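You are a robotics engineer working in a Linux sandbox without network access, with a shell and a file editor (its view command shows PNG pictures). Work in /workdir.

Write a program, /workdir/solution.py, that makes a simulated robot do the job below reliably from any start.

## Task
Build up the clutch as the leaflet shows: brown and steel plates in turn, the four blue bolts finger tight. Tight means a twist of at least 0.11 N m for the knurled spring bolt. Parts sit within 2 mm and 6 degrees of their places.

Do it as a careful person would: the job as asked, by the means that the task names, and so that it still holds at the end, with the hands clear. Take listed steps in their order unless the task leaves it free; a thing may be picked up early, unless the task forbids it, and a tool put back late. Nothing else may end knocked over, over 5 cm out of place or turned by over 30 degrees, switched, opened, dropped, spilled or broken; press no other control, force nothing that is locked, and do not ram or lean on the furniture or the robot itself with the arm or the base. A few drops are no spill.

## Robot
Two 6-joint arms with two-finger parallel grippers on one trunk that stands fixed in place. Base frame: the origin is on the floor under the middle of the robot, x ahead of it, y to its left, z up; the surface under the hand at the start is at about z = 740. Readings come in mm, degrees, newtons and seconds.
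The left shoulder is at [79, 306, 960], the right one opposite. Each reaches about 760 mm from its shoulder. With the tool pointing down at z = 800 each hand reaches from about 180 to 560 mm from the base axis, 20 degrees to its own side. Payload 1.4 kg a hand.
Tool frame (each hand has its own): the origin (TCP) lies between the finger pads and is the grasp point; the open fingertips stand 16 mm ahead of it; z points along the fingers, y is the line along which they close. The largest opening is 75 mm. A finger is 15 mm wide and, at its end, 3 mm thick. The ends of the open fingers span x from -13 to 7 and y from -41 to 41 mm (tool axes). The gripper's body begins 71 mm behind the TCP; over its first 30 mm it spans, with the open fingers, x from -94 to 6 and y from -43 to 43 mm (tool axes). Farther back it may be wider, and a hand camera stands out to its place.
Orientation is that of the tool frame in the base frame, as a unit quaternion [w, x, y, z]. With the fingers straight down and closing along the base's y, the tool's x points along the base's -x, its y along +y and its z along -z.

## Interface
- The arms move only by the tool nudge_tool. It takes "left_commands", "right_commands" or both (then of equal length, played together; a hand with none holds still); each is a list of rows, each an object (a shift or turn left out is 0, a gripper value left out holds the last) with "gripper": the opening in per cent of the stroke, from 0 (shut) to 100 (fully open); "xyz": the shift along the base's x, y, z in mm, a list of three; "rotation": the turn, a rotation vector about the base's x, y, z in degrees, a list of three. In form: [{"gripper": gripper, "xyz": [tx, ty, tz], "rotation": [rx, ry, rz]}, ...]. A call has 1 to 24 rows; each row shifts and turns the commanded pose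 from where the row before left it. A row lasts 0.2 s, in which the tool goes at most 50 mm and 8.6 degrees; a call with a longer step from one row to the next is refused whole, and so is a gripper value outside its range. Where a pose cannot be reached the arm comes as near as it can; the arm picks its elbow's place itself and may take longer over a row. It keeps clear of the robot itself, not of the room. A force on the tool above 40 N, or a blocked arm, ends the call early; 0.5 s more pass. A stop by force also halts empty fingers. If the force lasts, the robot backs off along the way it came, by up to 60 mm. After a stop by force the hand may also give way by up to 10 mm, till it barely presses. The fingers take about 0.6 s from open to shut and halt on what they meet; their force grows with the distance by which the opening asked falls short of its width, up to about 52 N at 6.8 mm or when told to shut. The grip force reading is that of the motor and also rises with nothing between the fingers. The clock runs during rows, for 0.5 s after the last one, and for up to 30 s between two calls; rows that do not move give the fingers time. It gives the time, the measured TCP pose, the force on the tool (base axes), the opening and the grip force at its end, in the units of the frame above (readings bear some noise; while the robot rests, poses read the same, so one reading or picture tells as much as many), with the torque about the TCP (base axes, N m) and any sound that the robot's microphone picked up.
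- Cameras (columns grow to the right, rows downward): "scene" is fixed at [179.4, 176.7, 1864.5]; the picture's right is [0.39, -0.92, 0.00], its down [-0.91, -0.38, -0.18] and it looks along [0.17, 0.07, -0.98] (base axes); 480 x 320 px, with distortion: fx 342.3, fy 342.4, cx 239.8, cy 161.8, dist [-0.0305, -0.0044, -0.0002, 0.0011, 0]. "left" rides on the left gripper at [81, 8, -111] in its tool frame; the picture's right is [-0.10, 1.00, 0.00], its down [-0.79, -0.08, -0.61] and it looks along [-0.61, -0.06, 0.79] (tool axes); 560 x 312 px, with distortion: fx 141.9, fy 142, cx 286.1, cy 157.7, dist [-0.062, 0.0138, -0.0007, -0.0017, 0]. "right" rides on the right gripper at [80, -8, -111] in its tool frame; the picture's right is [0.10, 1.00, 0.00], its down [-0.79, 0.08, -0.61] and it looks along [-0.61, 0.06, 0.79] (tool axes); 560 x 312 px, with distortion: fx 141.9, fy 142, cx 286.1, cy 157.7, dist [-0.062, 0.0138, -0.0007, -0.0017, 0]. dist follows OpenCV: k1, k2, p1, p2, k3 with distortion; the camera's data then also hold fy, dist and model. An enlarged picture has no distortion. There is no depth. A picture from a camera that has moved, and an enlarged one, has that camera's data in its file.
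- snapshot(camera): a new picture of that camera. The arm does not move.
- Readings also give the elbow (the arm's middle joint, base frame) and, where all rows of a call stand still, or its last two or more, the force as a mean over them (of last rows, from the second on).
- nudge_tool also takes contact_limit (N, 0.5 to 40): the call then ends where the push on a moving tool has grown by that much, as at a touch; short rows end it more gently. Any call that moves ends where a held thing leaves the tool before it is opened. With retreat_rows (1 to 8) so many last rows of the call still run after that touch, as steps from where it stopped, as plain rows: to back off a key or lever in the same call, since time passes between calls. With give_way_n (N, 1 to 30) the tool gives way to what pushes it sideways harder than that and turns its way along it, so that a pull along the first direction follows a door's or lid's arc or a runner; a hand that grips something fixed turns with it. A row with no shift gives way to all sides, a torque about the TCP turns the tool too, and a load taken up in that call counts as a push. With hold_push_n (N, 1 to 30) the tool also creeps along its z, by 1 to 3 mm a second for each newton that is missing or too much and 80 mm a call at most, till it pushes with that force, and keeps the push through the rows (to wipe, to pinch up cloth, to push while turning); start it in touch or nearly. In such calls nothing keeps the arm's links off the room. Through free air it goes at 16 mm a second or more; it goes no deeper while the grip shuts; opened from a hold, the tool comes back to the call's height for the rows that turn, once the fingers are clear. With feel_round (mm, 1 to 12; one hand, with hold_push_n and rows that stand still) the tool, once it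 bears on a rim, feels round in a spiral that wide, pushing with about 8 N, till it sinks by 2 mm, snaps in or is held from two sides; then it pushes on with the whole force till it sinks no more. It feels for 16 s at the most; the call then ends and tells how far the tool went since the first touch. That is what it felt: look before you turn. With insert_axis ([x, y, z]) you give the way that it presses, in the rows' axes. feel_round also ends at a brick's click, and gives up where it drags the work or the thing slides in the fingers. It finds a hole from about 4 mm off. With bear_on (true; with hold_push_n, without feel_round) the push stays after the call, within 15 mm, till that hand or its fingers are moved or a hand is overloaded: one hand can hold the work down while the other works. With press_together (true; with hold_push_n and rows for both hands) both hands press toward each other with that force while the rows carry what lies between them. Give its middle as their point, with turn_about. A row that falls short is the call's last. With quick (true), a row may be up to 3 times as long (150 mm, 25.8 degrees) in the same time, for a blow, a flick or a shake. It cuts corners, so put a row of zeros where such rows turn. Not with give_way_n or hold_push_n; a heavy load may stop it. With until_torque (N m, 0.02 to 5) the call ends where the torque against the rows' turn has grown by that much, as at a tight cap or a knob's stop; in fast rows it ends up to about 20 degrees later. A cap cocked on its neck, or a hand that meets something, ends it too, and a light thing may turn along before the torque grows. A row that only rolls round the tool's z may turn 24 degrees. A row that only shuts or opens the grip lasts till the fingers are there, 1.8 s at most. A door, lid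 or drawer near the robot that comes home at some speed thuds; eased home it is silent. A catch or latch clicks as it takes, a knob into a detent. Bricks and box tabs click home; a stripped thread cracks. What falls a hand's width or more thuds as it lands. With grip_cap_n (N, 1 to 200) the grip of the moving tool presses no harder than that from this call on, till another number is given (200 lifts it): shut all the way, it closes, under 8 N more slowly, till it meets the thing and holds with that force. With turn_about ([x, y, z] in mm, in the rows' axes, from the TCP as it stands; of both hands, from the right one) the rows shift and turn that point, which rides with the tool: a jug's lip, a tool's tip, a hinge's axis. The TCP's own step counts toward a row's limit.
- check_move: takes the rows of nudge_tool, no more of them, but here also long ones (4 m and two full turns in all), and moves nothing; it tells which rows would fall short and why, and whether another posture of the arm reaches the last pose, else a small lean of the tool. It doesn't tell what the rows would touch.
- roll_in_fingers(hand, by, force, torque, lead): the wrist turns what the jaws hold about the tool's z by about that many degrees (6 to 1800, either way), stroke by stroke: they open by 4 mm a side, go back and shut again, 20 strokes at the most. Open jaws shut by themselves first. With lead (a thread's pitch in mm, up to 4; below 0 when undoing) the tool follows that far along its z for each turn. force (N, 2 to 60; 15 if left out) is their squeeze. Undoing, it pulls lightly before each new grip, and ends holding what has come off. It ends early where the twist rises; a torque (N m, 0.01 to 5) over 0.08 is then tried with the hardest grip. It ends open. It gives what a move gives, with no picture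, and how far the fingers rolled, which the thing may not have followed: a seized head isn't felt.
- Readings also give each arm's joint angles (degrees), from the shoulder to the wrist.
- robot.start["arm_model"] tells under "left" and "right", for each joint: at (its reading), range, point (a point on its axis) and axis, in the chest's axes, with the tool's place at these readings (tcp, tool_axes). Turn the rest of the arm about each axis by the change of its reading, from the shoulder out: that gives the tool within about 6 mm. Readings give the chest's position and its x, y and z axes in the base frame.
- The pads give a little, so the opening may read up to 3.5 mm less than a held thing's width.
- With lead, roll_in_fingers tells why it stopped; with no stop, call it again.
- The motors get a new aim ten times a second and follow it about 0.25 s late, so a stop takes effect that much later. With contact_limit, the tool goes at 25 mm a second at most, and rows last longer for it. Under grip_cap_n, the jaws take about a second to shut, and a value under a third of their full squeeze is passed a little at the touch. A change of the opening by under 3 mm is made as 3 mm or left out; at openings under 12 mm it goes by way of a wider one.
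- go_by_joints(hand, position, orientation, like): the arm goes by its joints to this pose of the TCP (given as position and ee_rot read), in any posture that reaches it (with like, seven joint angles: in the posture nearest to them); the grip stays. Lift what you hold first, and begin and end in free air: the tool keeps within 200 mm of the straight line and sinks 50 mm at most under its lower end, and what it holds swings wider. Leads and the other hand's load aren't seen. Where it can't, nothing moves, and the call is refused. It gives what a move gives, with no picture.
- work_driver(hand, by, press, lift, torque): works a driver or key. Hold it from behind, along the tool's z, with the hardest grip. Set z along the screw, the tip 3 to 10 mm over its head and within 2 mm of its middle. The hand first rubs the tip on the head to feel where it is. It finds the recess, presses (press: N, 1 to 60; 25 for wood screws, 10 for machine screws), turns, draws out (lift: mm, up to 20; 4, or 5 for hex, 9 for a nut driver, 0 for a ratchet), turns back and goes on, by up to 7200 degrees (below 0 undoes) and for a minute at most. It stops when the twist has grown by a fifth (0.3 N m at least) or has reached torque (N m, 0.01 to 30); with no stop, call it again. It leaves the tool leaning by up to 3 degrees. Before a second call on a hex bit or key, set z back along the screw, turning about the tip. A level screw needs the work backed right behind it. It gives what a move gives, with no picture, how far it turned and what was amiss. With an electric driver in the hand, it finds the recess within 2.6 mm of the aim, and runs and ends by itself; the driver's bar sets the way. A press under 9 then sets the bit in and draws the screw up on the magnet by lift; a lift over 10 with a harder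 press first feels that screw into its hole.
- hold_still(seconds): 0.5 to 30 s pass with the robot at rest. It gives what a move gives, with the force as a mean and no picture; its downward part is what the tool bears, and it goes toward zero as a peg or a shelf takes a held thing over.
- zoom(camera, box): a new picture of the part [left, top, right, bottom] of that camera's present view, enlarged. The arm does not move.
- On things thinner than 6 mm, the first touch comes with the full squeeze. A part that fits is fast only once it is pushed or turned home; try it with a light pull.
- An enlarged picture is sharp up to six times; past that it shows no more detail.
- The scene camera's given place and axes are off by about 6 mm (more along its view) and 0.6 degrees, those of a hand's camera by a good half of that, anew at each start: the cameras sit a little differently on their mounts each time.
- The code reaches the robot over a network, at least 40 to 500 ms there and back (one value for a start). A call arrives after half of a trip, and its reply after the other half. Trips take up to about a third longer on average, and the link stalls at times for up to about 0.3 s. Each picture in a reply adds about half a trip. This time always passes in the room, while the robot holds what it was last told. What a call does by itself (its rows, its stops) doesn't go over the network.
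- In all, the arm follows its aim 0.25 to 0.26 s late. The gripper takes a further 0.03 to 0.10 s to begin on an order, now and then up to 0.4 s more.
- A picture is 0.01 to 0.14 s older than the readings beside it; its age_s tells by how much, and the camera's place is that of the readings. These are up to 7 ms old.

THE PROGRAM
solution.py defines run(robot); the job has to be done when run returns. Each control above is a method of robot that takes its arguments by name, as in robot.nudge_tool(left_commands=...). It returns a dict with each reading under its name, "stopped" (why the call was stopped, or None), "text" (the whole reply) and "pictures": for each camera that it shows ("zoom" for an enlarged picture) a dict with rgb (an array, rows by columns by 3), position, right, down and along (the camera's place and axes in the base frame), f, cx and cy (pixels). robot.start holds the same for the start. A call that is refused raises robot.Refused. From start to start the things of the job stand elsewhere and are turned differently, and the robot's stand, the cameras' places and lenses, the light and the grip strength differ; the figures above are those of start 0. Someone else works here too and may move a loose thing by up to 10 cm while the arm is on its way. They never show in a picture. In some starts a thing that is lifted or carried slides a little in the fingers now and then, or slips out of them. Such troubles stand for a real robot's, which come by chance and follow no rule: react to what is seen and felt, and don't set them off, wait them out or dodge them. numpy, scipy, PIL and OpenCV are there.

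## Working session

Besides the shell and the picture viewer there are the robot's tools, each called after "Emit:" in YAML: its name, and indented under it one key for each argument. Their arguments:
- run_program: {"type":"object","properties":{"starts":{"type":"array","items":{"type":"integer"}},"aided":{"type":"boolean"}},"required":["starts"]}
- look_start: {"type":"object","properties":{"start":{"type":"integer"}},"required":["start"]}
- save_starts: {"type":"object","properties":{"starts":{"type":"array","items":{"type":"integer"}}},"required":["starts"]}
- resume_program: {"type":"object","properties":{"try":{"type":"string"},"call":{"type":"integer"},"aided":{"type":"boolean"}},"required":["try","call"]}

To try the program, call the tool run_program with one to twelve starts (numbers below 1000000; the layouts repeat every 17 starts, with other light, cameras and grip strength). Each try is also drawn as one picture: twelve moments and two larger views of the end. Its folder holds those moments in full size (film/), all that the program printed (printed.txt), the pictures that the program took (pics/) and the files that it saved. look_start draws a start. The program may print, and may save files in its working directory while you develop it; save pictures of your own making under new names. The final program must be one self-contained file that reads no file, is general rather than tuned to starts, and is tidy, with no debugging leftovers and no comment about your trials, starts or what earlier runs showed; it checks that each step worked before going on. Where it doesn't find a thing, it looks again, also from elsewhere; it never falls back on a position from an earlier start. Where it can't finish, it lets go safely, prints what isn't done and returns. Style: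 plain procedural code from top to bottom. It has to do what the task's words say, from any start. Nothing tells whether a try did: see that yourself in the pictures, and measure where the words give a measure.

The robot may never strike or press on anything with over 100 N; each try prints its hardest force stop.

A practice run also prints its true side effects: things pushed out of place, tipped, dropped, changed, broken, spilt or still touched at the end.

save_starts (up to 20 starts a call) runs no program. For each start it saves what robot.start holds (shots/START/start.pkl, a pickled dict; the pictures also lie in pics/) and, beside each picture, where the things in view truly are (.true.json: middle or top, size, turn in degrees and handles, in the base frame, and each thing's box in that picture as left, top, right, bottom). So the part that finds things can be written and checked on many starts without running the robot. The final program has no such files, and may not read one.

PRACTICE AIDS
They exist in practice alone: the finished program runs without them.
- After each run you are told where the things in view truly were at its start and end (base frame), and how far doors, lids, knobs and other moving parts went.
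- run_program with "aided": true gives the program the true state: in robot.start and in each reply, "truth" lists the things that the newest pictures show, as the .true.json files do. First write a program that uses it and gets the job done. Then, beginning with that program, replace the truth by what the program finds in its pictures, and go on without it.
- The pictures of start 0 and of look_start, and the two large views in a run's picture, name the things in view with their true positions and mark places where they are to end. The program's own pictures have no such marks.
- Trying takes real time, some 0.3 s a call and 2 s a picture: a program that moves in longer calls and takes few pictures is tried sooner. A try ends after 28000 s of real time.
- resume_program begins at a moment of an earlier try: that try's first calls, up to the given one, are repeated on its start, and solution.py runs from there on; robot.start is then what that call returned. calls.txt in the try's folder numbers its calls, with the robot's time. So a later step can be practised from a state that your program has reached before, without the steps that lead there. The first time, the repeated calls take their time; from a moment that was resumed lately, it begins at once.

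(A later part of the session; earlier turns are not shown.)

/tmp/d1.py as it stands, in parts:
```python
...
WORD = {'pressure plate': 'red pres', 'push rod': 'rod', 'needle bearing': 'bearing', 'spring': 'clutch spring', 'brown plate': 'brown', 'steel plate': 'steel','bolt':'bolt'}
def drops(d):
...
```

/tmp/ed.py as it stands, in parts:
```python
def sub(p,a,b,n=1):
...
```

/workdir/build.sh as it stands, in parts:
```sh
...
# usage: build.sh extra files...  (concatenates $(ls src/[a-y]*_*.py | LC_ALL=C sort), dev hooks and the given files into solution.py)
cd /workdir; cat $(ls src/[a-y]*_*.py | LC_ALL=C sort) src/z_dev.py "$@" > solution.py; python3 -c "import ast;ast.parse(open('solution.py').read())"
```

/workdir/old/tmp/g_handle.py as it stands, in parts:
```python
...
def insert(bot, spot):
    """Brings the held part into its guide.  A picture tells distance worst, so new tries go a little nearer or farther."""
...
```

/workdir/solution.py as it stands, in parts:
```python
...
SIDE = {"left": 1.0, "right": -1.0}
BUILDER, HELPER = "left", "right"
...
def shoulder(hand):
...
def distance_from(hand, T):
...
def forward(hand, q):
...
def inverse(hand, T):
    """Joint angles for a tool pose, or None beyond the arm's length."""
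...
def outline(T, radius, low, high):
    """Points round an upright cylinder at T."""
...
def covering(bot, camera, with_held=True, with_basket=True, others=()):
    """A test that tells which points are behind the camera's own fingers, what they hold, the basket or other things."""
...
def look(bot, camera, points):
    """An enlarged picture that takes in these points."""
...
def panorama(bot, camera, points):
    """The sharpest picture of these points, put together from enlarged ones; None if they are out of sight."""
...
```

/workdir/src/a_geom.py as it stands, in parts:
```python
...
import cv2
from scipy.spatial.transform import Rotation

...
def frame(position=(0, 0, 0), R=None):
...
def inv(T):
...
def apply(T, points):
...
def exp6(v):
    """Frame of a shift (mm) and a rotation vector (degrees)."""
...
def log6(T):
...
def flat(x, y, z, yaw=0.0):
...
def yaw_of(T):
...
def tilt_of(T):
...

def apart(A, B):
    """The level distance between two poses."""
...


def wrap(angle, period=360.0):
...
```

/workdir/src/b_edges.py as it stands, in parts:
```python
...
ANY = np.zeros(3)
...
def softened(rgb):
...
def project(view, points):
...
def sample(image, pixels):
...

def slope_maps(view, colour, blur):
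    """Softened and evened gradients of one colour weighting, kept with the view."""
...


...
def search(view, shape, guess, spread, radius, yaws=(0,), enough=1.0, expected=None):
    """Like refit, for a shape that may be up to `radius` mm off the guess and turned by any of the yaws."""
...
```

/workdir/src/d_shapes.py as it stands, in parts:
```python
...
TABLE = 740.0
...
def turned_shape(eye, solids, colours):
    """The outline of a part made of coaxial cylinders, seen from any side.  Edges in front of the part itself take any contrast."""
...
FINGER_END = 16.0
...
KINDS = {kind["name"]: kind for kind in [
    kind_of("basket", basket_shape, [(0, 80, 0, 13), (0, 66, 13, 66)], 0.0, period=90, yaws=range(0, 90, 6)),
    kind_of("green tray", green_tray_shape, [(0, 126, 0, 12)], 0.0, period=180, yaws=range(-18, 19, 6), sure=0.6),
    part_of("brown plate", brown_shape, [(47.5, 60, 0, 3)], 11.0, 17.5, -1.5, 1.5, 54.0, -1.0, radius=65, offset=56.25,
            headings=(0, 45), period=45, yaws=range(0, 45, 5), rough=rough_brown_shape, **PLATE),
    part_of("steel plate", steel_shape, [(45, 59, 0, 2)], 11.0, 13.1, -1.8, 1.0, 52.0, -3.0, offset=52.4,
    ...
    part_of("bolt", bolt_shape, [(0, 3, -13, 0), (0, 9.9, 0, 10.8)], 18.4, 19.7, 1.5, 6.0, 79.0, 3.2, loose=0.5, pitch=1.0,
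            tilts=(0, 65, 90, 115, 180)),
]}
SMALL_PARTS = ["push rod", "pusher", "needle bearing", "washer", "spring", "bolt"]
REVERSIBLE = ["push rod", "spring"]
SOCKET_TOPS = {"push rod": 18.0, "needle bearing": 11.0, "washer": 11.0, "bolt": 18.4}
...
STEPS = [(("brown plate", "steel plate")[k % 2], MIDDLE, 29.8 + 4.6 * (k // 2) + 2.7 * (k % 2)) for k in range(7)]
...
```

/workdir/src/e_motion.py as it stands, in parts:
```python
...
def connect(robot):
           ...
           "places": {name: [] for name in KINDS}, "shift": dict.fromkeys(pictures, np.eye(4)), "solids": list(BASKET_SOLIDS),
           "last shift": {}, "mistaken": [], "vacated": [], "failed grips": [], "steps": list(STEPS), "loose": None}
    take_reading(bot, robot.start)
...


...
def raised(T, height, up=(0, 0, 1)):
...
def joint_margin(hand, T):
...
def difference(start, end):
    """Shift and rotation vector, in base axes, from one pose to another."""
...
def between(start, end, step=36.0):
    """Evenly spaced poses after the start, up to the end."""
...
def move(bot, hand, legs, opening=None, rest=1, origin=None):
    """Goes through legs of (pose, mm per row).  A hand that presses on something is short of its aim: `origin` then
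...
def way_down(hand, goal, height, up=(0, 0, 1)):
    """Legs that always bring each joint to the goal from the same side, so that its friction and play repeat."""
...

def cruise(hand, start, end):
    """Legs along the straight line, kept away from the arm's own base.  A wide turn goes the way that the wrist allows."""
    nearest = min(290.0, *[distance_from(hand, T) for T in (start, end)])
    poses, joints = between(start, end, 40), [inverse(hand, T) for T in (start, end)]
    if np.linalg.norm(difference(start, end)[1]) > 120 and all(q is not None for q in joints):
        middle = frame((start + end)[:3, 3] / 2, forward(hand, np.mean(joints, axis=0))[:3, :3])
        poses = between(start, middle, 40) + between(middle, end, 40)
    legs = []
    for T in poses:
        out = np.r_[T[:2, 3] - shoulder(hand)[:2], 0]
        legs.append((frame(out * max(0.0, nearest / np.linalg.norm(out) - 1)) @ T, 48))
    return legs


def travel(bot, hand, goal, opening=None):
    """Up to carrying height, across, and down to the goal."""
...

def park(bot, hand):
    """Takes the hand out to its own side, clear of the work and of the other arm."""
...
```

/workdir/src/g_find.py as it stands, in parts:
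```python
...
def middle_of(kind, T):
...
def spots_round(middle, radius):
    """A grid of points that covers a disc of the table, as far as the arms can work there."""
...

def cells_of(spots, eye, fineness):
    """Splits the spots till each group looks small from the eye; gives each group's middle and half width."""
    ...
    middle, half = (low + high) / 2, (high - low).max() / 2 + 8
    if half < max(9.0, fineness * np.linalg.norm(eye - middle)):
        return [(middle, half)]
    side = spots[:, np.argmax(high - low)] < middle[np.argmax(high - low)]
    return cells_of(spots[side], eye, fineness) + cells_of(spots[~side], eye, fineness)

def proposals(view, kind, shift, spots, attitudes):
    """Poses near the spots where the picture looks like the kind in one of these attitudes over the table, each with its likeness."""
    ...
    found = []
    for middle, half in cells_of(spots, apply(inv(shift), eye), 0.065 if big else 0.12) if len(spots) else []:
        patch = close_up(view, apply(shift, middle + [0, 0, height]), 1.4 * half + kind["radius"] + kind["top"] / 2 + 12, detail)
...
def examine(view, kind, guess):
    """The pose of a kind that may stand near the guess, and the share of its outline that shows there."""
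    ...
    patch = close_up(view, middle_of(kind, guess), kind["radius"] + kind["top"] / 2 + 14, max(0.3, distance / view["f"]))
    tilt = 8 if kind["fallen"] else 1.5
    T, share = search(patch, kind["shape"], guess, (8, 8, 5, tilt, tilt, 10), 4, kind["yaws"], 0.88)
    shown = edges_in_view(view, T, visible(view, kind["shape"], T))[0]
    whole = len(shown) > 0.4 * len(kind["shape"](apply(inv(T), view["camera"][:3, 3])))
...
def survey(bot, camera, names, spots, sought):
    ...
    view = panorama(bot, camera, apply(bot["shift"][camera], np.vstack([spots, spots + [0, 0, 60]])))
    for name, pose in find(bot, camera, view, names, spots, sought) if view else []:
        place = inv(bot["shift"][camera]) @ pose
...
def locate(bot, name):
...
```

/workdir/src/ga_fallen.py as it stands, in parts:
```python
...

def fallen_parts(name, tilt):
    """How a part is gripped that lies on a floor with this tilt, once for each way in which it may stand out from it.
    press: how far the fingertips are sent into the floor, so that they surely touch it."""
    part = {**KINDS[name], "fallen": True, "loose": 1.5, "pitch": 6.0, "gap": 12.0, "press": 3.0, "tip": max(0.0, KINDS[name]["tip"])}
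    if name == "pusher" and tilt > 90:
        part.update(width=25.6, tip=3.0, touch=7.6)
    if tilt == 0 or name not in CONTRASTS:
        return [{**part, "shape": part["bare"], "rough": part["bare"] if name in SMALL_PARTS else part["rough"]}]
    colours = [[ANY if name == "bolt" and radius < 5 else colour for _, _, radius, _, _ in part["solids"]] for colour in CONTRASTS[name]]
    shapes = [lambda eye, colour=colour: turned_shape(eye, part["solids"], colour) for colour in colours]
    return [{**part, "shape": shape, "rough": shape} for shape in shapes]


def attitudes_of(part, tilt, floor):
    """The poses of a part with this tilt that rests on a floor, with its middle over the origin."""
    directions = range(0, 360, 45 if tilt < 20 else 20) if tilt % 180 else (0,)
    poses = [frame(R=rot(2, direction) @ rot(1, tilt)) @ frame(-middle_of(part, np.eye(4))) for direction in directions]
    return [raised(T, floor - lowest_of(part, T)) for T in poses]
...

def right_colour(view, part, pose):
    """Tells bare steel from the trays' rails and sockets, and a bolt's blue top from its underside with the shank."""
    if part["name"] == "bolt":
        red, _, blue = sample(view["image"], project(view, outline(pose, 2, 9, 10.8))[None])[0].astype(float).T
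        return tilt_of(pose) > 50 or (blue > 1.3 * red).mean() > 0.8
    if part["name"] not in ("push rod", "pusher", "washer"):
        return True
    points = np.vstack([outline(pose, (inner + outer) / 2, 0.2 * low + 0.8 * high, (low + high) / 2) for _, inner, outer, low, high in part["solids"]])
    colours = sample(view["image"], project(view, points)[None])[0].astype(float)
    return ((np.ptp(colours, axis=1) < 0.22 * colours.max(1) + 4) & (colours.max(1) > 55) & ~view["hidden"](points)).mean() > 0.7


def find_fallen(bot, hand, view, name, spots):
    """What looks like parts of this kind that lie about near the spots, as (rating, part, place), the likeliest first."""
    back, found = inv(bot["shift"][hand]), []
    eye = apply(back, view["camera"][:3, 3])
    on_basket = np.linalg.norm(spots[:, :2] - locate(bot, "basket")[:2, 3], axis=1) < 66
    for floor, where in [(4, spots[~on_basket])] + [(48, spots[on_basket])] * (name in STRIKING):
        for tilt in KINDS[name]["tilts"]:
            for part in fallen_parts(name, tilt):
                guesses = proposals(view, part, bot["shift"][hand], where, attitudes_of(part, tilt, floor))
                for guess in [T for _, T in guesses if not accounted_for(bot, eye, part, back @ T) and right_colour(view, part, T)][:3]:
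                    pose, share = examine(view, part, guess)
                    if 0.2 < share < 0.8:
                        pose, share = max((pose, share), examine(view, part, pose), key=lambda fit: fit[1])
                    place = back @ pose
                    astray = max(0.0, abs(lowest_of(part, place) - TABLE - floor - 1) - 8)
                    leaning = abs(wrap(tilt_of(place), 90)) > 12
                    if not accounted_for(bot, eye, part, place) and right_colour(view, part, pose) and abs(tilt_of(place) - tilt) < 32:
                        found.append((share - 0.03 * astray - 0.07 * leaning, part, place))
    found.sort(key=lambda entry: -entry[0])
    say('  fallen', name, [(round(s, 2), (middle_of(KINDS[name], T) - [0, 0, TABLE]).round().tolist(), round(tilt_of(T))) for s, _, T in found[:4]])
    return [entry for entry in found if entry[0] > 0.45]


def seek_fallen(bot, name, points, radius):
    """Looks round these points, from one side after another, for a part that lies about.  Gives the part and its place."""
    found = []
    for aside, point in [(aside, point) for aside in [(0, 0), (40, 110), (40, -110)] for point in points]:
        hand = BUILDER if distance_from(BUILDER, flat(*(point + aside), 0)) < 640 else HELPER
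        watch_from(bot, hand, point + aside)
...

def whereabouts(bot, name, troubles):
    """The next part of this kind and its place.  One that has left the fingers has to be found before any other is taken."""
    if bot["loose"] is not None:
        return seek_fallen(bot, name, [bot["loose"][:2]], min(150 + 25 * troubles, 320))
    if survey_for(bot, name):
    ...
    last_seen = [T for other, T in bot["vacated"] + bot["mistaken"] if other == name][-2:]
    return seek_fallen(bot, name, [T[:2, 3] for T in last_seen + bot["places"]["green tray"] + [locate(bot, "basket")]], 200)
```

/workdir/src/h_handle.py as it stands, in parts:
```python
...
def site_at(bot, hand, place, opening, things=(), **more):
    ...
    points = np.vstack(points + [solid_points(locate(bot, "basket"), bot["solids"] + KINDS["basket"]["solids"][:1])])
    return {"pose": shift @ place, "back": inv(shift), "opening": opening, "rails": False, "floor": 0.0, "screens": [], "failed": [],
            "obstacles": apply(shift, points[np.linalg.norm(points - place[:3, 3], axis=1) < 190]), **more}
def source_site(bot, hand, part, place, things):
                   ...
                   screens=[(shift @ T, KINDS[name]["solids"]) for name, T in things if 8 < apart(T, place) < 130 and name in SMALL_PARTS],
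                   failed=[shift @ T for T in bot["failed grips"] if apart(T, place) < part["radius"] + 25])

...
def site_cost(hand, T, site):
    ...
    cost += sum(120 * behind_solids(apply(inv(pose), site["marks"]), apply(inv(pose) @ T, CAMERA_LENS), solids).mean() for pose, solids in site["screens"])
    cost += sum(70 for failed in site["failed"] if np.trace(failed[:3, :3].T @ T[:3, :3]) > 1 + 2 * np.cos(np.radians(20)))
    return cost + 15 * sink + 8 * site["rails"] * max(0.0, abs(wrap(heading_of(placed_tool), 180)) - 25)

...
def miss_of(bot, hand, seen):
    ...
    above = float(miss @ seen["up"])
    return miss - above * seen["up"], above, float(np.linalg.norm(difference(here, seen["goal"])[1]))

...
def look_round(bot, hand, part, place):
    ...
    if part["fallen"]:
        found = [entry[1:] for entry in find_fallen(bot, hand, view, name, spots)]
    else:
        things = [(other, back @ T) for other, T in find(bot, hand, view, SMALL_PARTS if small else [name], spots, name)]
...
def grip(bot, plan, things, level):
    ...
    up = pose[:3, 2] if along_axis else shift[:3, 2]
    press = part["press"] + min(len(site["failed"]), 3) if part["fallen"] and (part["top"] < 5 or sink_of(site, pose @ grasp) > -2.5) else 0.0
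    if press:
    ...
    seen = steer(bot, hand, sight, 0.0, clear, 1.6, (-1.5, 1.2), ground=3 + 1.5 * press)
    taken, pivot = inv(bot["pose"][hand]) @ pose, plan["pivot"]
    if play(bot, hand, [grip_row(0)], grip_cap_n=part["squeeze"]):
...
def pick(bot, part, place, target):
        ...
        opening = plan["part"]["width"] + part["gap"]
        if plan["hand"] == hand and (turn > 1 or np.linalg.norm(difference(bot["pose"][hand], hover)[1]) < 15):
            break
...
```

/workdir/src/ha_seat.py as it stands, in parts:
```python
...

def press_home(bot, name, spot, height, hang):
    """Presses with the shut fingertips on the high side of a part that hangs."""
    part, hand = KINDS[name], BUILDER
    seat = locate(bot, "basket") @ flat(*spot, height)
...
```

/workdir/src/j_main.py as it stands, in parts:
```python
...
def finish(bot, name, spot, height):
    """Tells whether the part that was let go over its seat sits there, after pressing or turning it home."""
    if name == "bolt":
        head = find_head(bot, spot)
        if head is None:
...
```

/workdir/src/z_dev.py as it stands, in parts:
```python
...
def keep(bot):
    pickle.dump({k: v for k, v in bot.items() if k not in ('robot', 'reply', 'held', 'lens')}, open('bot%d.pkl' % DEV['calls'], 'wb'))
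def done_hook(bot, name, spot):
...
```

View /tmp/a.png

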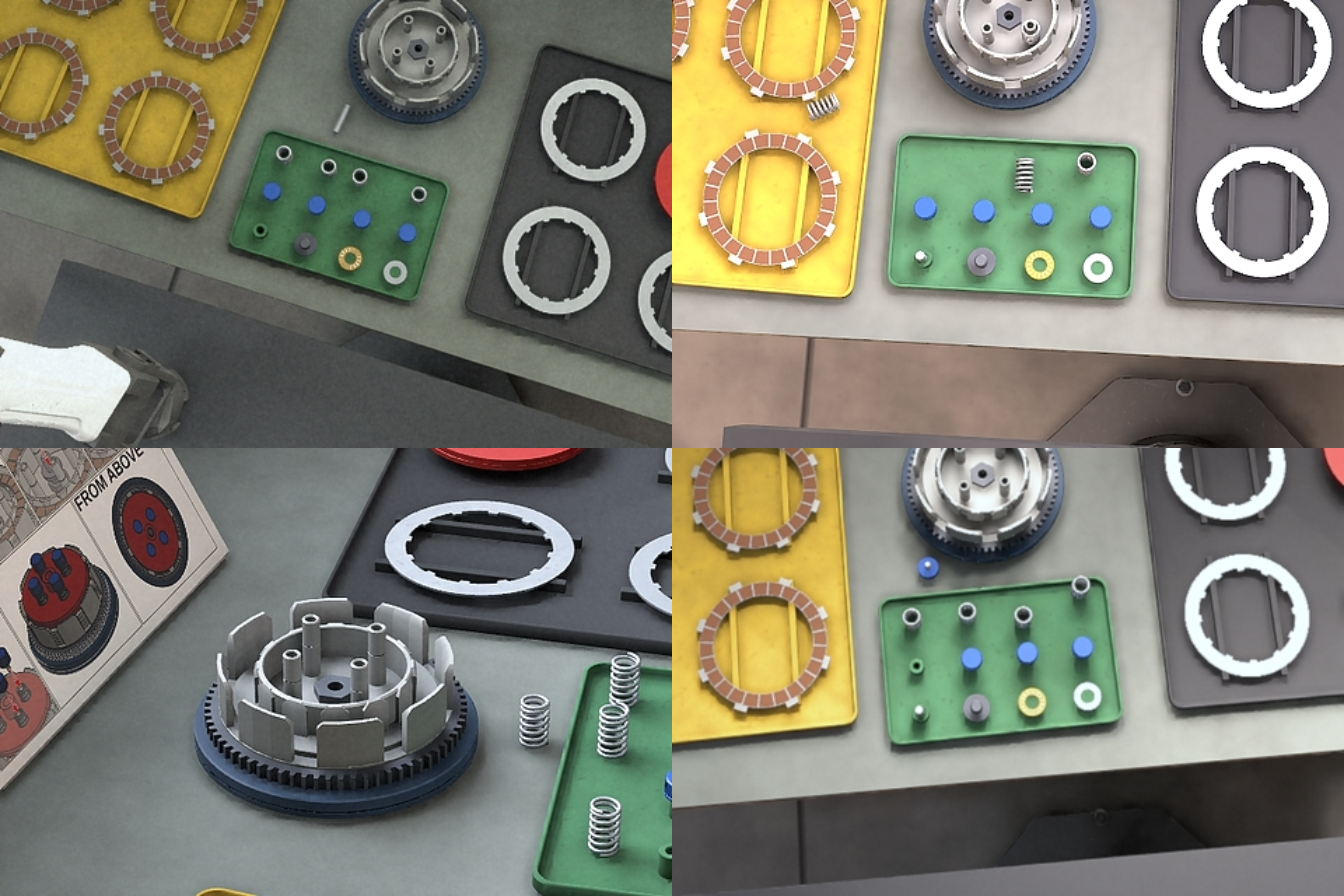

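View /tmp/b.png

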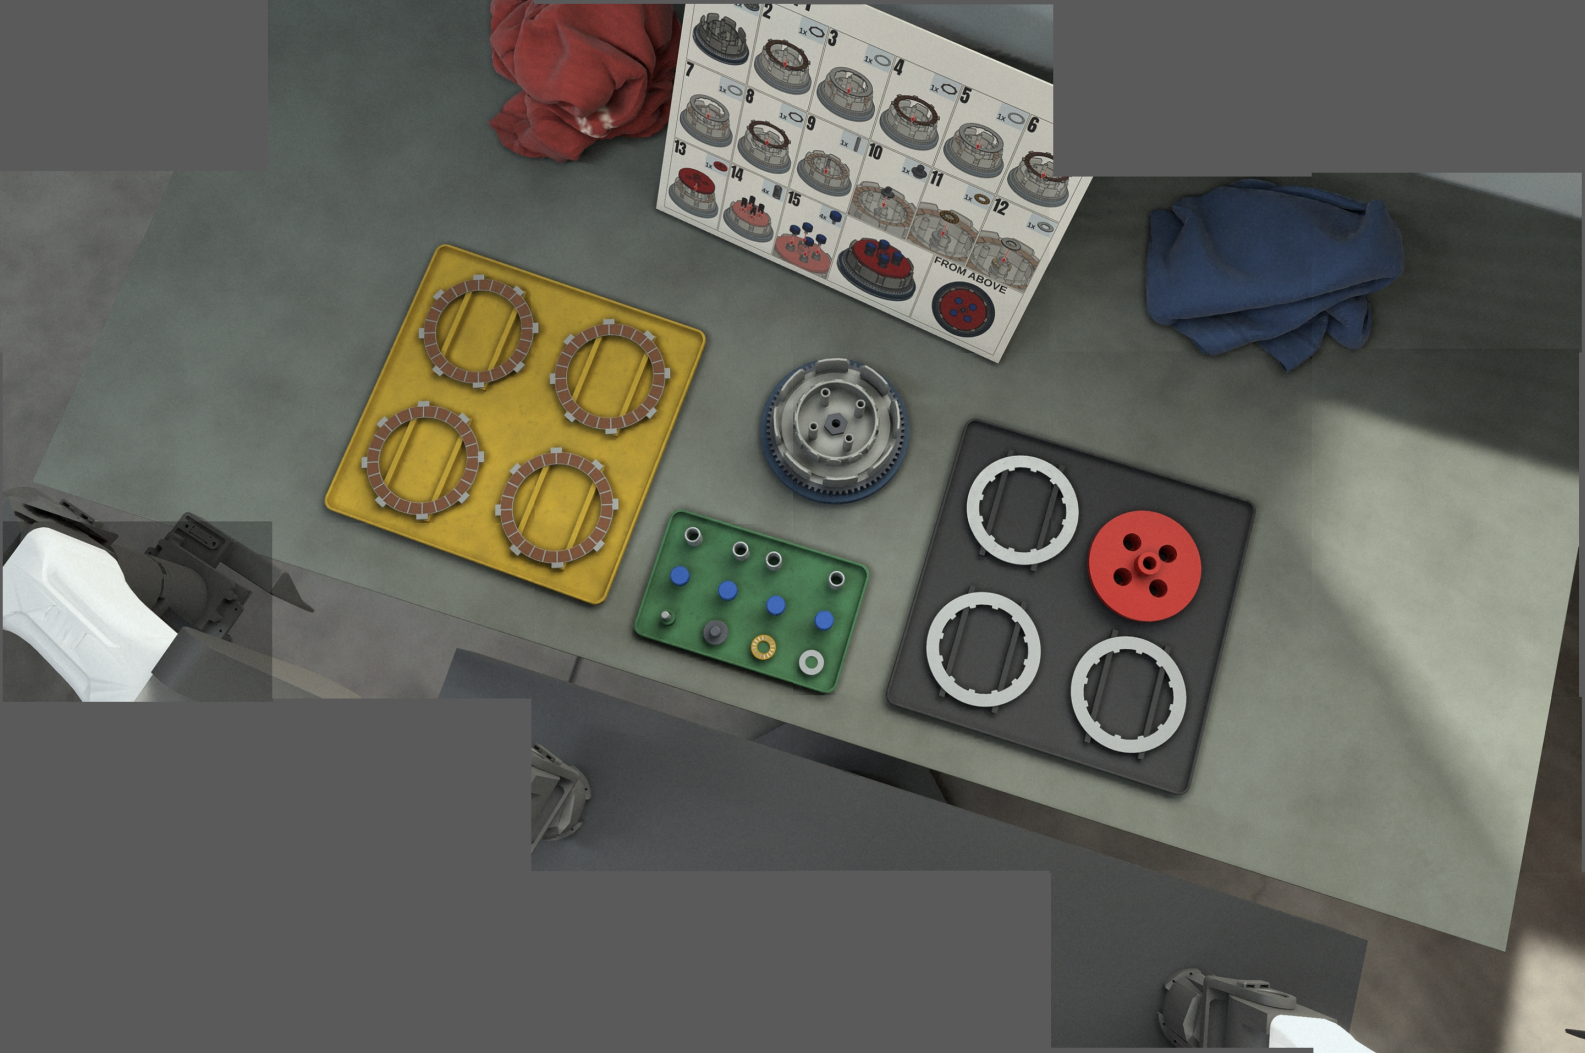

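```bash
cd /workdir; cp -r src old/src_2000; cat > /tmp/e1.py <<'E'
exec(open('/tmp/ed.py').read())
# geometry
sub('a_geom.py','from scipy.spatial.transform import Rotation','from scipy.linalg import block_diag\nfrom scipy.spatial.transform import Rotation')
sub('a_geom.py','def apart(A, B):','''def with_tilt(T, up, tilt):
    """The pose, turned about its origin till its z makes this angle with `up`."""
    across = np.cross(up, T[:3, 2])
    turn = (tilt - np.degrees(np.arctan2(np.linalg.norm(across), up @ T[:3, 2]))) * across / max(1e-9, np.linalg.norm(across))
    return frame(T[:3, 3], exp6(np.r_[0, 0, 0, turn])[:3, :3] @ T[:3, :3])


def angle_between(A, B):
    return float(np.degrees(np.arccos(np.clip((np.sum(A[:3, :3] * B[:3, :3]) - 1) / 2, -1, 1))))


def apart(A, B):''')
sub('b_edges.py','def slope_maps(','''def resting(T, shift, tilt, turn):
    """Information matrix of a part that rests at T, from how far it may shift, tilt, and turn on its floor."""
    across = np.cross(T[2, :3], [0, 0, 1])
    tipping = np.outer(across, across) / (across @ across) if np.linalg.norm(across) > 0.3 else np.diag([1.0, 1.0, 0.0])
    return block_diag(np.eye(3) / shift ** 2, tipping / tilt ** 2 + (np.eye(3) - tipping) / turn ** 2)


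def slope_maps(''')
sub('d_shapes.py','tilts=(0, 65, 90, 115, 180))','tilts=(0, 90, 180))')
sub('d_shapes.py','REVERSIBLE = [','TUMBLERS = ["push rod", "pusher", "spring", "bolt"]\nREVERSIBLE = [')
# motion
sub('e_motion.py','"steps": list(STEPS), "loose": None}','"steps": list(STEPS), "loose": None, "first scene": None}')
between('e_motion.py','def cruise(','def travel(','''def cruise(hand, start, end):
    """Legs along the straight line, kept away from the arm's own base; by the joints where one would come to its end."""
    nearest, poses = min(290.0, *[distance_from(hand, T) for T in (start, end)]), []
    for T in between(start, end, 40):
        out = np.r_[T[:2, 3] - shoulder(hand)[:2], 0]
        poses.append(frame(out * max(0.0, nearest / np.linalg.norm(out) - 1)) @ T)
    joints = [inverse(hand, T) for T in (start, end)]
    if min(joint_margin(hand, T) for T in poses) < -1 and all(q is not None for q in joints):
        poses = [forward(hand, q) for q in np.linspace(*joints, len(poses) + 1)[1:]]
        poses = [raised(T, max(0.0, min(start[2, 3], end[2, 3]) - T[2, 3])) for T in poses]
    return [(T, 48) for T in poses]


''')
# finding
sub('g_find.py','''def cells_of(spots, eye, fineness):''','''def cells_of(spots, eye, fineness, widest):''')
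sub('g_find.py','if half < max(9.0, fineness * np.linalg.norm(eye - middle)):','if half < np.clip(fineness * np.linalg.norm(eye - middle), 9.0, widest):')
sub('g_find.py','cells_of(spots[side], eye, fineness) + cells_of(spots[~side], eye, fineness)','cells_of(spots[side], eye, fineness, widest) + cells_of(spots[~side], eye, fineness, widest)')
sub('g_find.py','0.065 if big else 0.12) if','*((0.065, 150) if big else (0.12, 42))) if')
sub('g_find.py','''    tilt = 8 if kind["fallen"] else 1.5
    T, share = search(patch, kind["shape"], guess, (8, 8, 5, tilt, tilt, 10), 4, kind["yaws"], 0.88)
''','''    if "tilt" in kind:
        starts = [guess @ flat(0, 0, 0, yaw) for yaw in kind["yaws"]]
        T, share = max([search(patch, kind["shape"], T, resting(T, 4, 0.3, 10), 4, enough=0.8) for T in starts], key=lambda fit: fit[1])
    else:
        tilt = 8 if kind["fallen"] else 1.5
        T, share = search(patch, kind["shape"], guess, (8, 8, 5, tilt, tilt, 10), 4, kind["yaws"], 0.88)
''')
sub('g_find.py','''    for name, pose in find(bot, camera, view, names, spots, sought) if view else []:''','''    if camera == "scene" and not bot["first scene"]:
        bot["first scene"] = view
    for name, pose in find(bot, camera, view, names, spots, sought) if view else []:''')
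between('ga_fallen.py','def fallen_parts(','def attitudes_of(','''def fallen_parts(name, tilt):
    """How a part is gripped that lies on a floor with this tilt, once for each way in which it may stand out from it.
    press: how far the fingertips are sent into the floor, so that they surely get under the part's middle."""
    tip, radius = KINDS[name]["tip"], KINDS[name]["radius"]
    part = {**KINDS[name], "fallen": True, "loose": 1.5, "pitch": 6.0, "gap": 12.0, "press": max(-tip, 7 - radius, 0.5), "tip": max(0.0, tip)}
    if name in TUMBLERS:
        part["tilt"] = tilt
    if name == "pusher" and tilt > 90:
        part.update(width=25.6, tip=3.0, touch=7.6)
    if tilt == 0 or name not in CONTRASTS:
        return [{**part, "shape": part["bare"], "rough": part["bare"] if name in SMALL_PARTS else part["rough"]}]
    colours = [[ANY if name == "bolt" and radius < 5 else colour for _, _, radius, _, _ in part["solids"]] for colour in CONTRASTS[name]]
    shapes = [lambda eye, colour=colour: turned_shape(eye, part["solids"], colour) for colour in colours]
    return [{**part, "shape": shape, "rough": shape} for shape in shapes]


''')
between('ga_fallen.py','def right_colour(','def whereabouts(','''def right_colour(view, part, pose):
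    """Tells bare steel from the trays' rails and sockets, and a bolt's blue top from its underside with the shank."""
    if part["name"] == "bolt":
        points = outline(pose, 2, 9, 10.8) if tilt_of(pose) < 50 else outline(pose, 7, 3, 8)
        red, _, blue = sample(view["image"], project(view, points)[None])[0].astype(float).T
        return (blue > 1.3 * red).mean() > (0.8 if tilt_of(pose) < 50 else 0.5)
    if part["name"] not in ("push rod", "pusher", "washer"):
        return True
    points = np.vstack([outline(pose, (inner + outer) / 2, 0.2 * low + 0.8 * high, (low + high) / 2) for _, inner, outer, low, high in part["solids"]])
    colours = sample(view["image"], project(view, points)[None])[0].astype(float)
    return ((np.ptp(colours, axis=1) < 0.22 * colours.max(1) + 4) & (colours.max(1) > 55) & ~view["hidden"](points)).mean() > 0.7


def on_its_floor(part, place, eye, floor):
    """The place of a tumbled part, moved along the line of sight till it rests on a floor of about this height."""
    place = with_tilt(place, np.array([0, 0, 1.0]), part["tilt"])
    ray, lowest = middle_of(part, place) - eye, lowest_of(part, place) - TABLE
    return frame(ray * (np.clip(lowest, floor - 2 - 0.4 * floor, 1.3 * floor) - lowest) / ray[2]) @ place


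def find_fallen(bot, camera, view, name, spots):
    """What looks like parts of this kind that lie about near the spots, as (rating, part, place), the likeliest first."""
    back, found = inv(bot["shift"][camera]), []
    eye = apply(back, view["camera"][:3, 3])
    on_basket = np.linalg.norm(spots[:, :2] - locate(bot, "basket")[:2, 3], axis=1) < 66
    for floor, where in [(3, spots[~on_basket])] + [(48, spots[on_basket])] * (name in STRIKING):
        for tilt in KINDS[name]["tilts"]:
            for part in fallen_parts(name, tilt):
                guesses = [T for _, T in proposals(view, part, bot["shift"][camera], where, attitudes_of(part, tilt, floor))
                           if np.linalg.norm((where - middle_of(part, back @ T))[:, :2], axis=1).min() < 18]
                for guess in [T for T in guesses if not accounted_for(bot, eye, part, back @ T) and right_colour(view, part, T)][:3]:
                    pose, share = examine(view, part, guess)
                    if 0.2 < share < 0.8:
                        pose, share = max((pose, share), examine(view, part, pose), key=lambda fit: fit[1])
                    place = back @ pose
                    astray = max(0.0, abs(lowest_of(part, place) - TABLE - floor - 2) - 8)
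                    leaning = abs(wrap(tilt_of(place), 90)) > 12
                    if not accounted_for(bot, eye, part, place) and right_colour(view, part, pose) and abs(tilt_of(place) - tilt) < 32:
                        place = on_its_floor(part, place, eye, floor) if name in TUMBLERS else place
                        found.append((share - 0.03 * astray - 0.07 * leaning, part, place))
    found.sort(key=lambda entry: -entry[0])
    say('  fallen', camera, name, len(spots), [(round(float(s), 2), (middle_of(KINDS[name], T) - [0, 0, TABLE]).round().tolist(), round(tilt_of(T))) for s, _, T in found[:4]])
    return [entry for entry in found if entry[0] > 0.4]


def changed(bot, view, spots):
    """Which spots the scene camera doesn't see, or sees otherwise than at first."""
    square = np.array([[x, y, 8.0] for x in range(-20, 21) for y in range(-20, 21)])
    first, now = [np.log(sample(softened(seen["image"]), project(seen, spots[:, None] + square)) + 20) for seen in (bot["first scene"], view)]
    ratio = (now - first - np.median(now - first, axis=1, keepdims=True))[:, np.abs(square).max(1) <= 10]
    return ((np.abs(ratio).max(2) > 0.15).mean(1) > 0.08) | view["hidden"](spots + [0, 0, 8])


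def seek_fallen(bot, name, points, radius):
    """Looks round these points for a part that lies about: with the scene camera, then with the hands from one side after
    another.  Gives the part and its place."""
    for hand in SIDE:
        park(bot, hand)
    spots = spots_round(np.mean(points, axis=0), 500)
    spots = spots[np.linalg.norm(spots[:, None, :2] - points, axis=2).min(1) < radius]
    camera, view, found = "scene", panorama(bot, "scene", spots), []
    if view and name in SMALL_PARTS and radius < 300:
        spots = spots[changed(bot, view, spots)]
    for point in [None] + [point + aside for aside in [(0, 0), (40, 110), (40, -110)] for point in points]:
        if point is not None:
            camera = BUILDER if distance_from(BUILDER, flat(*point, 0)) < 640 else HELPER
            watch_from(bot, camera, point)
            if not see_landmark(bot, camera, "basket", 45):
                see_landmark(bot, camera, "green tray", 45)
            view = panorama(bot, camera, apply(bot["shift"][camera], spots)) if len(spots) else None
        for rating, part, place in find_fallen(bot, camera, view, name, spots) if view else []:
            doubt = 0.15 * sum(other == name and apart(T, place) < 14 for other, T in bot["mistaken"])
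            found.append((rating - doubt - np.linalg.norm(place[:2, 3] - points, axis=1).min() / 2500, part, place))
        found.sort(key=lambda entry: -entry[0])
        if found and found[0][0] > (0.55 if name == "spring" else 0.68):
            break
    if not found or found[0][0] < 0.38:
        raise RuntimeError(f"the {name} is not to be found")
    return found[0][1:]


''')
sub('ga_fallen.py','[bot["loose"][:2]], min(150 + 25 * troubles, 320))','bot["loose"][None, :2], min(170 + 25 * troubles, 320))')
sub('ga_fallen.py','seek_fallen(bot, name, [T[:2, 3] for T in last_seen + bot["places"]["green tray"] + [locate(bot, "basket")]], 200)','seek_fallen(bot, name, np.array([T[:2, 3] for T in last_seen + bot["places"]["green tray"] + [locate(bot, "basket")]]), 200)')
# handling
sub('h_handle.py','"floor": 0.0, "screens": [], "failed": [],','"floor": 0.0, "screens": [], "failed": [], "hover": [],')
sub('h_handle.py','''                   failed=[shift @ T for T in bot["failed grips"] if apart(T, place) < part["radius"] + 25])''','''                   failed=[shift @ T for T in bot["failed grips"] if apart(T, place) < part["radius"] + 25],
                   hover=[T for T in [bot["pose"][hand]] if apart(T, shift @ place) < part["offset"] + 35])''')
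sub('h_handle.py','''    cost += sum(70 for failed in site["failed"] if np.trace(failed[:3, :3].T @ T[:3, :3]) > 1 + 2 * np.cos(np.radians(20)))
''','''    cost += sum(110 * np.exp(-apart(failed, T) / 60 - angle_between(failed, T) / 45) for failed in site["failed"])
    cost += sum(np.clip(0.5 * angle_between(hover, T) - 7, 0, 30) for hover in site["hover"])
    cost += 6 * max(0.0, TABLE + 12 - fingertips(placed_tool, 0)[:, 2].min() - sink) * (site["floor"] > 0)
''')
sub('h_handle.py','float(np.linalg.norm(difference(here, seen["goal"])[1]))','angle_between(here, seen["goal"])')
sub('h_handle.py','np.linalg.norm(difference(bot["pose"][hand], hover)[1])','angle_between(bot["pose"][hand], hover)',0)
sub('h_handle.py','''        found = [entry[1:] for entry in find_fallen(bot, hand, view, name, spots)]
''','''        found = find_fallen(bot, hand, view, name, spots)
        found = [entry[1:] for entry in sorted(found, key=lambda entry: -entry[0] - 0.2 * (abs(entry[2][:3, 2] @ place[:3, 2]) > 0.94))]
''')
between('h_handle.py','''    press = part["press"] + min(''','''    taken, pivot = inv(bot["pose"][hand]) @ pose''','''    to_floor = part["fallen"] and (part["top"] < 5 or sink_of(site, pose @ grasp) > -2.5)
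    press = (part["press"] + min(len(site["failed"]), 3)) * to_floor
    if to_floor:
        grasp = inv(pose) @ raised(pose @ grasp, sink_of(site, pose @ grasp) * (part["top"] > 5) - press, up)
    clear = (part_outline(part, pose) @ up).max() - (fingertips(pose @ grasp, 0) @ up).min() + 5
    level = level or "tilt" in part
    upright = shift[:3, 2] if level else pose[:3, 2]
    tilt = (0.15 if part["name"] == "bolt" else 0.6) if level else 4.0 if part["fallen"] else 1.5
    bot["failed grips"].append(site["back"] @ pose @ grasp)
    move(bot, hand, way_down(hand, raised(pose @ grasp, clear + 3, up), 13))

    def sight():
        nonlocal pose
        expected = with_tilt(pose, upright, part.get("tilt", 0))
        for radius in (7, 21):
            view = {**look(bot, hand, part_outline(part, pose, radius)), "hidden": covering(bot, hand, others=things)}
            seen, share = search(view, part["shape"], pose, resting(expected, 5, tilt, 3), radius, enough=0.9, expected=expected)
            draw(view, part["shape"], seen, share, part["name"])
            say('   part', share, log6(inv(expected) @ seen))
            if share > 0.4:
                pose = seen
                spin = 0.0 if part["period"] else yaw_of(inv(planned) @ pose)
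                return {"goal": pose @ flat(0, 0, 0, -spin) @ grasp, "up": pose[:3, 2] if along_axis else up, "point": [0, 0, FINGER_END]}
        raise RuntimeError(f"the {part['name']} is lost from sight")

    ground = 3 + 1.5 * press + part["radius"] * (to_floor and "tilt" in part)
    seen = steer(bot, hand, sight, 0.0, clear, 1.6 + 0.8 * part["fallen"], (-1.5, 1.2), 2.0 + 2 * part["fallen"], ground)
''')
sub('ha_seat.py','''        else:
            press_home(bot, name, spot, height, hang)
''','''        elif KINDS[name]["period"] and abs(wrap(yaw_of(hang), KINDS[name]["period"])) > 4 and hang[2, 3] > 6:
            break
        else:
            press_home(bot, name, spot, height, hang)
''')
sub('j_main.py','''    if name == "bolt":
        head =''','''    if apart(bot["pose"][BUILDER], locate(bot, "basket")) > 140:
        watch_from(bot, BUILDER, locate(bot, "basket")[:2, 3], 60)
    if name == "bolt":
        head =''')
sub('z_dev.py',"('robot', 'reply', 'held', 'lens')","('robot', 'reply', 'held', 'lens', 'first scene')")
E
python3 /tmp/e1.py && ./build.sh && tail -45 runs/032_start0/solution.py | cut -c1-220
```

```text
    take_reading(bot, bot['robot'].hold_still(seconds=0.5)); return bot
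_run = run
def run(robot):
    try: _run(robot)
    except TimeoutError: say('LIMIT')
    except Exception: say('CRASH', traceback.format_exc()); raise
def let_fall(bot, target, rng, top=1.0):
    hand = BUILDER; held = bot['held'][hand]; part = held['part']
    bot["shift"][hand] = bot["last shift"].get((hand, 'basket'), bot["shift"][hand])
    costs = turn_costs(hand, target_site(bot, hand, part, target), inv(held["pose"]), part["period"] or 5)
    held["turn"] = min(costs, key=costs.get)
    goal = raised(aim_at(bot, hand, target)["goal"], max(0, TABLE + POST_TOP - target["place"][2, 3] - part["low"]) + 25)
    here = bot['pose'][hand]; height = CARRY_HEIGHT + FINGER_END + part["tip"] - part["low"]
    start, end = [raised(T, max(0.0, height - T[2, 3])) for T in (here, raised(goal, 12))]
    rows = rows_through(here, [(start, 36)] + cruise(hand, start, end)) + [STILL] * 3
    k = int(rng.uniform(0, top) * (len(rows) - 3))
    rows[k] = {**rows[k], **grip_row(part['width'] + 12)}
    bot['held'][hand] = None
    play(bot, hand, rows[:k + 2]); play(bot, hand, [STILL] * 5)
    return apply(inv(bot["shift"][hand]) @ bot["pose"][hand], held["pose"][:3, 3]), k, len(rows) - 3
def run(robot):
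    try:
        DEV['limit'] = 1700
        bot = connect(robot); rng = np.random.default_rng(int(abs(robot.start['left_position'][0]) * 10))
        for hand in SIDE: calibrate_mount(bot, hand)
        locate(bot, 'basket')
        for name in ['push rod', 'pusher', 'needle bearing', 'spring', 'bolt', 'spring', 'bolt', 'washer', 'brown plate', 'steel plate']:
            try:
                target = basket_target(bot, KINDS[name], MIDDLE)
                fetch(bot, name, target); source = bot['held'][BUILDER]['source']
                point, k, n = let_fall(bot, target, rng)
                lift(bot, BUILDER, 30)
                watch_from(bot, BUILDER, point[:2] * 0.7 + 0.3 * source[:2, 3])
                see_landmark(bot, BUILDER, 'basket', 45)
                spots = spots_round(point, 170); panorama(bot, BUILDER, apply(bot['shift'][BUILDER], spots))
                say('DROP', name, source[:2, 3], point, k, n)
                t = true_things(bot, 'left') + true_things(bot, 'scene')
                pickle.dump(dict(call=DEV['calls'] - 2, name=name, point=point, source=source, truth=t), open('drops.pkl', 'ab'))
            except RuntimeError as e:
                say('TROUBLE', name, e); recover(bot)
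                if bot['held'][BUILDER]: bot['held'][BUILDER] = None; send(bot, BUILDER, [grip_row(50)])
        for hand in SIDE: park(bot, hand)
        panorama(bot, 'scene', spots_round(bot['places']['green tray'][0][:2, 3] + [80, 0], 300)); say('SCENE')
    except TimeoutError: say('LIMIT')
    except Exception: say('CRASH', traceback.format_exc())
```

```bash
cd /workdir; sed -n 1,12p /tmp/d1.py | cut -c1-200; cat > /tmp/d5.py <<'E'
import sys; sys.path.insert(0,'/workdir/tools'); sys.path.insert(0,'/tmp')
from replay import *
from d1 import drops,WORD
G=load_all(); ims=[]; names=sys.argv[1].split(','); 
if len(sys.argv)>3: exec(sys.argv[3],G)
for s in (0,2,3,5,7,9,10,13):
    d='/workdir/runs/032_start%d'%s; V=views(d); D=drops(d); S=[v for v in V if v['hand']=='scene']
    end=[v['call'] for v in S if any('SCENE' in l for l in v['log'])]
    if not end: print(s,'no scene'); continue
    _,first=tiles_at(G,S,[v['call'] for v in S if any('find scene' in l for l in v['log'])][0])
    bot,view=tiles_at(G,S,end[0]); bot['first scene']=first
    bot['places']={**{k:[] for k in G['KINDS']},**bot['places']}; bot['held']={'left':None}
    TR=[t for x in D for t in x['truth']]
    for k,x in enumerate(D):
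        name=x['name']
        if name not in names: continue
        out=[]; tr=[t for y in D[k:] for t in y['truth'] if WORD.get(name,name) in t['name'] and 'tray' not in t['name']]
        off=bot['places']['basket'][0][:3,3]-[t for t in TR if 'basket' in t['name']][0]['centre']; off[2]=0
        G['say']=lambda *a: out.append(a[4]); spots=G['spots_round'](x['point'],170); n=len(spots)
        t0=time.time()
        if name in G['SMALL_PARTS']: spots=spots[G['changed'](bot,view,spots)]
        r=G['find_fallen'](bot,'scene',view,name,spots); dt=time.time()-t0
        def mark(b):
            m=[t for t in tr if np.hypot(*(t['centre']+off-b)[:2])<15]
            return '[T%d z%+d]'%(m[-1]['tilt'],b[2]-m[-1]['centre'][2]+740) if m else '(%d,%d,%d)'%tuple(b)
        print(s,name[:6],'%d/%d %.0fs'%(len(spots),n,dt),' '.join('%.2f%st%d'%(a,mark(b),c) for a,b,c in out[0][:4]),flush=True)
        for _,part,T in r[:2]:
            big=part['radius']>30
            p=G['close_up'](view,G['middle_of'](part,T),85 if big else 30,1.1 if big else 0.4)
            ims.append(show(G,p,part['shape'],T,'%d %.2f t%d'%(s,_,G['tilt_of'](T)),1.1))
grid(ims,8,sys.argv[2])
E
time python3 /tmp/d5.py "push rod,pusher" /tmp/a.png
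```

```text
import pickle,glob,numpy as np
WORD = {'pressure plate': 'red pres', 'push rod': 'rod', 'needle bearing': 'bearing', 'spring': 'clutch spring', 'brown plate': 'brown', 'steel plate': 'steel','bolt':'bolt'}
def drops(d):
    f=open(d+'/drops.pkl','rb'); out=[]
    while True:
        try: out.append(pickle.load(f))
        except EOFError: return out
if __name__=='__main__':
  rows={}
  for d in sorted(glob.glob('/workdir/runs/032_*')):
    for x in drops(d):
        t=[t for t in x['truth'] if WORD.get(x['name'],x['name']) in t['name'] and 'tray' not in t['name']]
0 push r 191/351 11s 0.76[T0 z+0]t0 0.65(409,225,21)t0 0.65(406,207,21)t0 0.52(428,438,7)t90
0 pusher 141/330 26s 0.75[T0 z+0]t0 0.54[T0 z+0]t180 0.49(368,363,14)t180 0.47[T0 z+0]t180
2 push r 183/351 10s 1.00[T90 z-4]t90 1.00[T90 z-4]t90 0.99[T90 z-4]t90 0.54[T90 z+12]t0
2 pusher 174/351 27s 0.88[T0 z-4]t0 0.60(621,29,13)t180 0.58[T0 z+0]t180 0.57(621,29,13)t180
3 push r 154/351 10s 0.86[T0 z+0]t0 0.60(282,147,20)t0 0.57(401,123,4)t90 0.51(401,123,4)t90
3 pusher 120/351 20s 0.81[T0 z-3]t0 0.65[T0 z+0]t180 0.62[T0 z-4]t180 0.49(368,196,11)t123
5 push r 171/351 10s 0.82[T90 z-4]t90 0.80[T90 z-4]t90 0.78(346,247,21)t0 0.59(373,284,20)t0
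5 pusher 154/351 31s 0.66[T123 z-2]t123 0.57(416,177,10)t180 0.50[T123 z-2]t123 0.50(416,178,14)t123
7 push r 213/351 9s 0.69(497,0,8)t90 0.68(497,1,8)t90 0.62[T90 z-2]t90 0.61(478,93,21)t0
7 pusher 263/351 36s 0.49(401,45,13)t180 0.49(399,45,14)t123 0.48(413,116,14)t55 0.47(391,68,13)t123
9 push r 168/351 12s 0.87[T0 z+0]t0 0.53(465,142,20)t0 0.43(469,262,8)t90 0.42(502,234,6)t90
9 pusher 165/351 32s 0.74[T0 z-2]t0 0.62[T0 z+0]t180 0.58[T0 z+0]t180 0.51(470,249,12)t180
10 push r 132/351 7s 0.77(436,16,7)t90 0.67(429,23,7)t90 0.67(429,24,8)t90 0.59(346,59,8)t90
10 pusher 109/299 24s 0.80[T0 z+0]t0 0.59(340,11,13)t180 0.57(343,60,12)t180 0.57(385,54,11)t180
13 push r 110/351 7s 0.95[T90 z-4]t90 0.95[T90 z-4]t90 0.71(348,73,21)t0 0.60[T90 z-3]t90
13 pusher 104/351 21s 0.96[T0 z-1]t0 0.72[T0 z+0]t180 0.49[T0 z+3]t55 0.44[T0 z+0]t180
real	5m6.851s
user	5m1.957s
sys	0m3.310s
```

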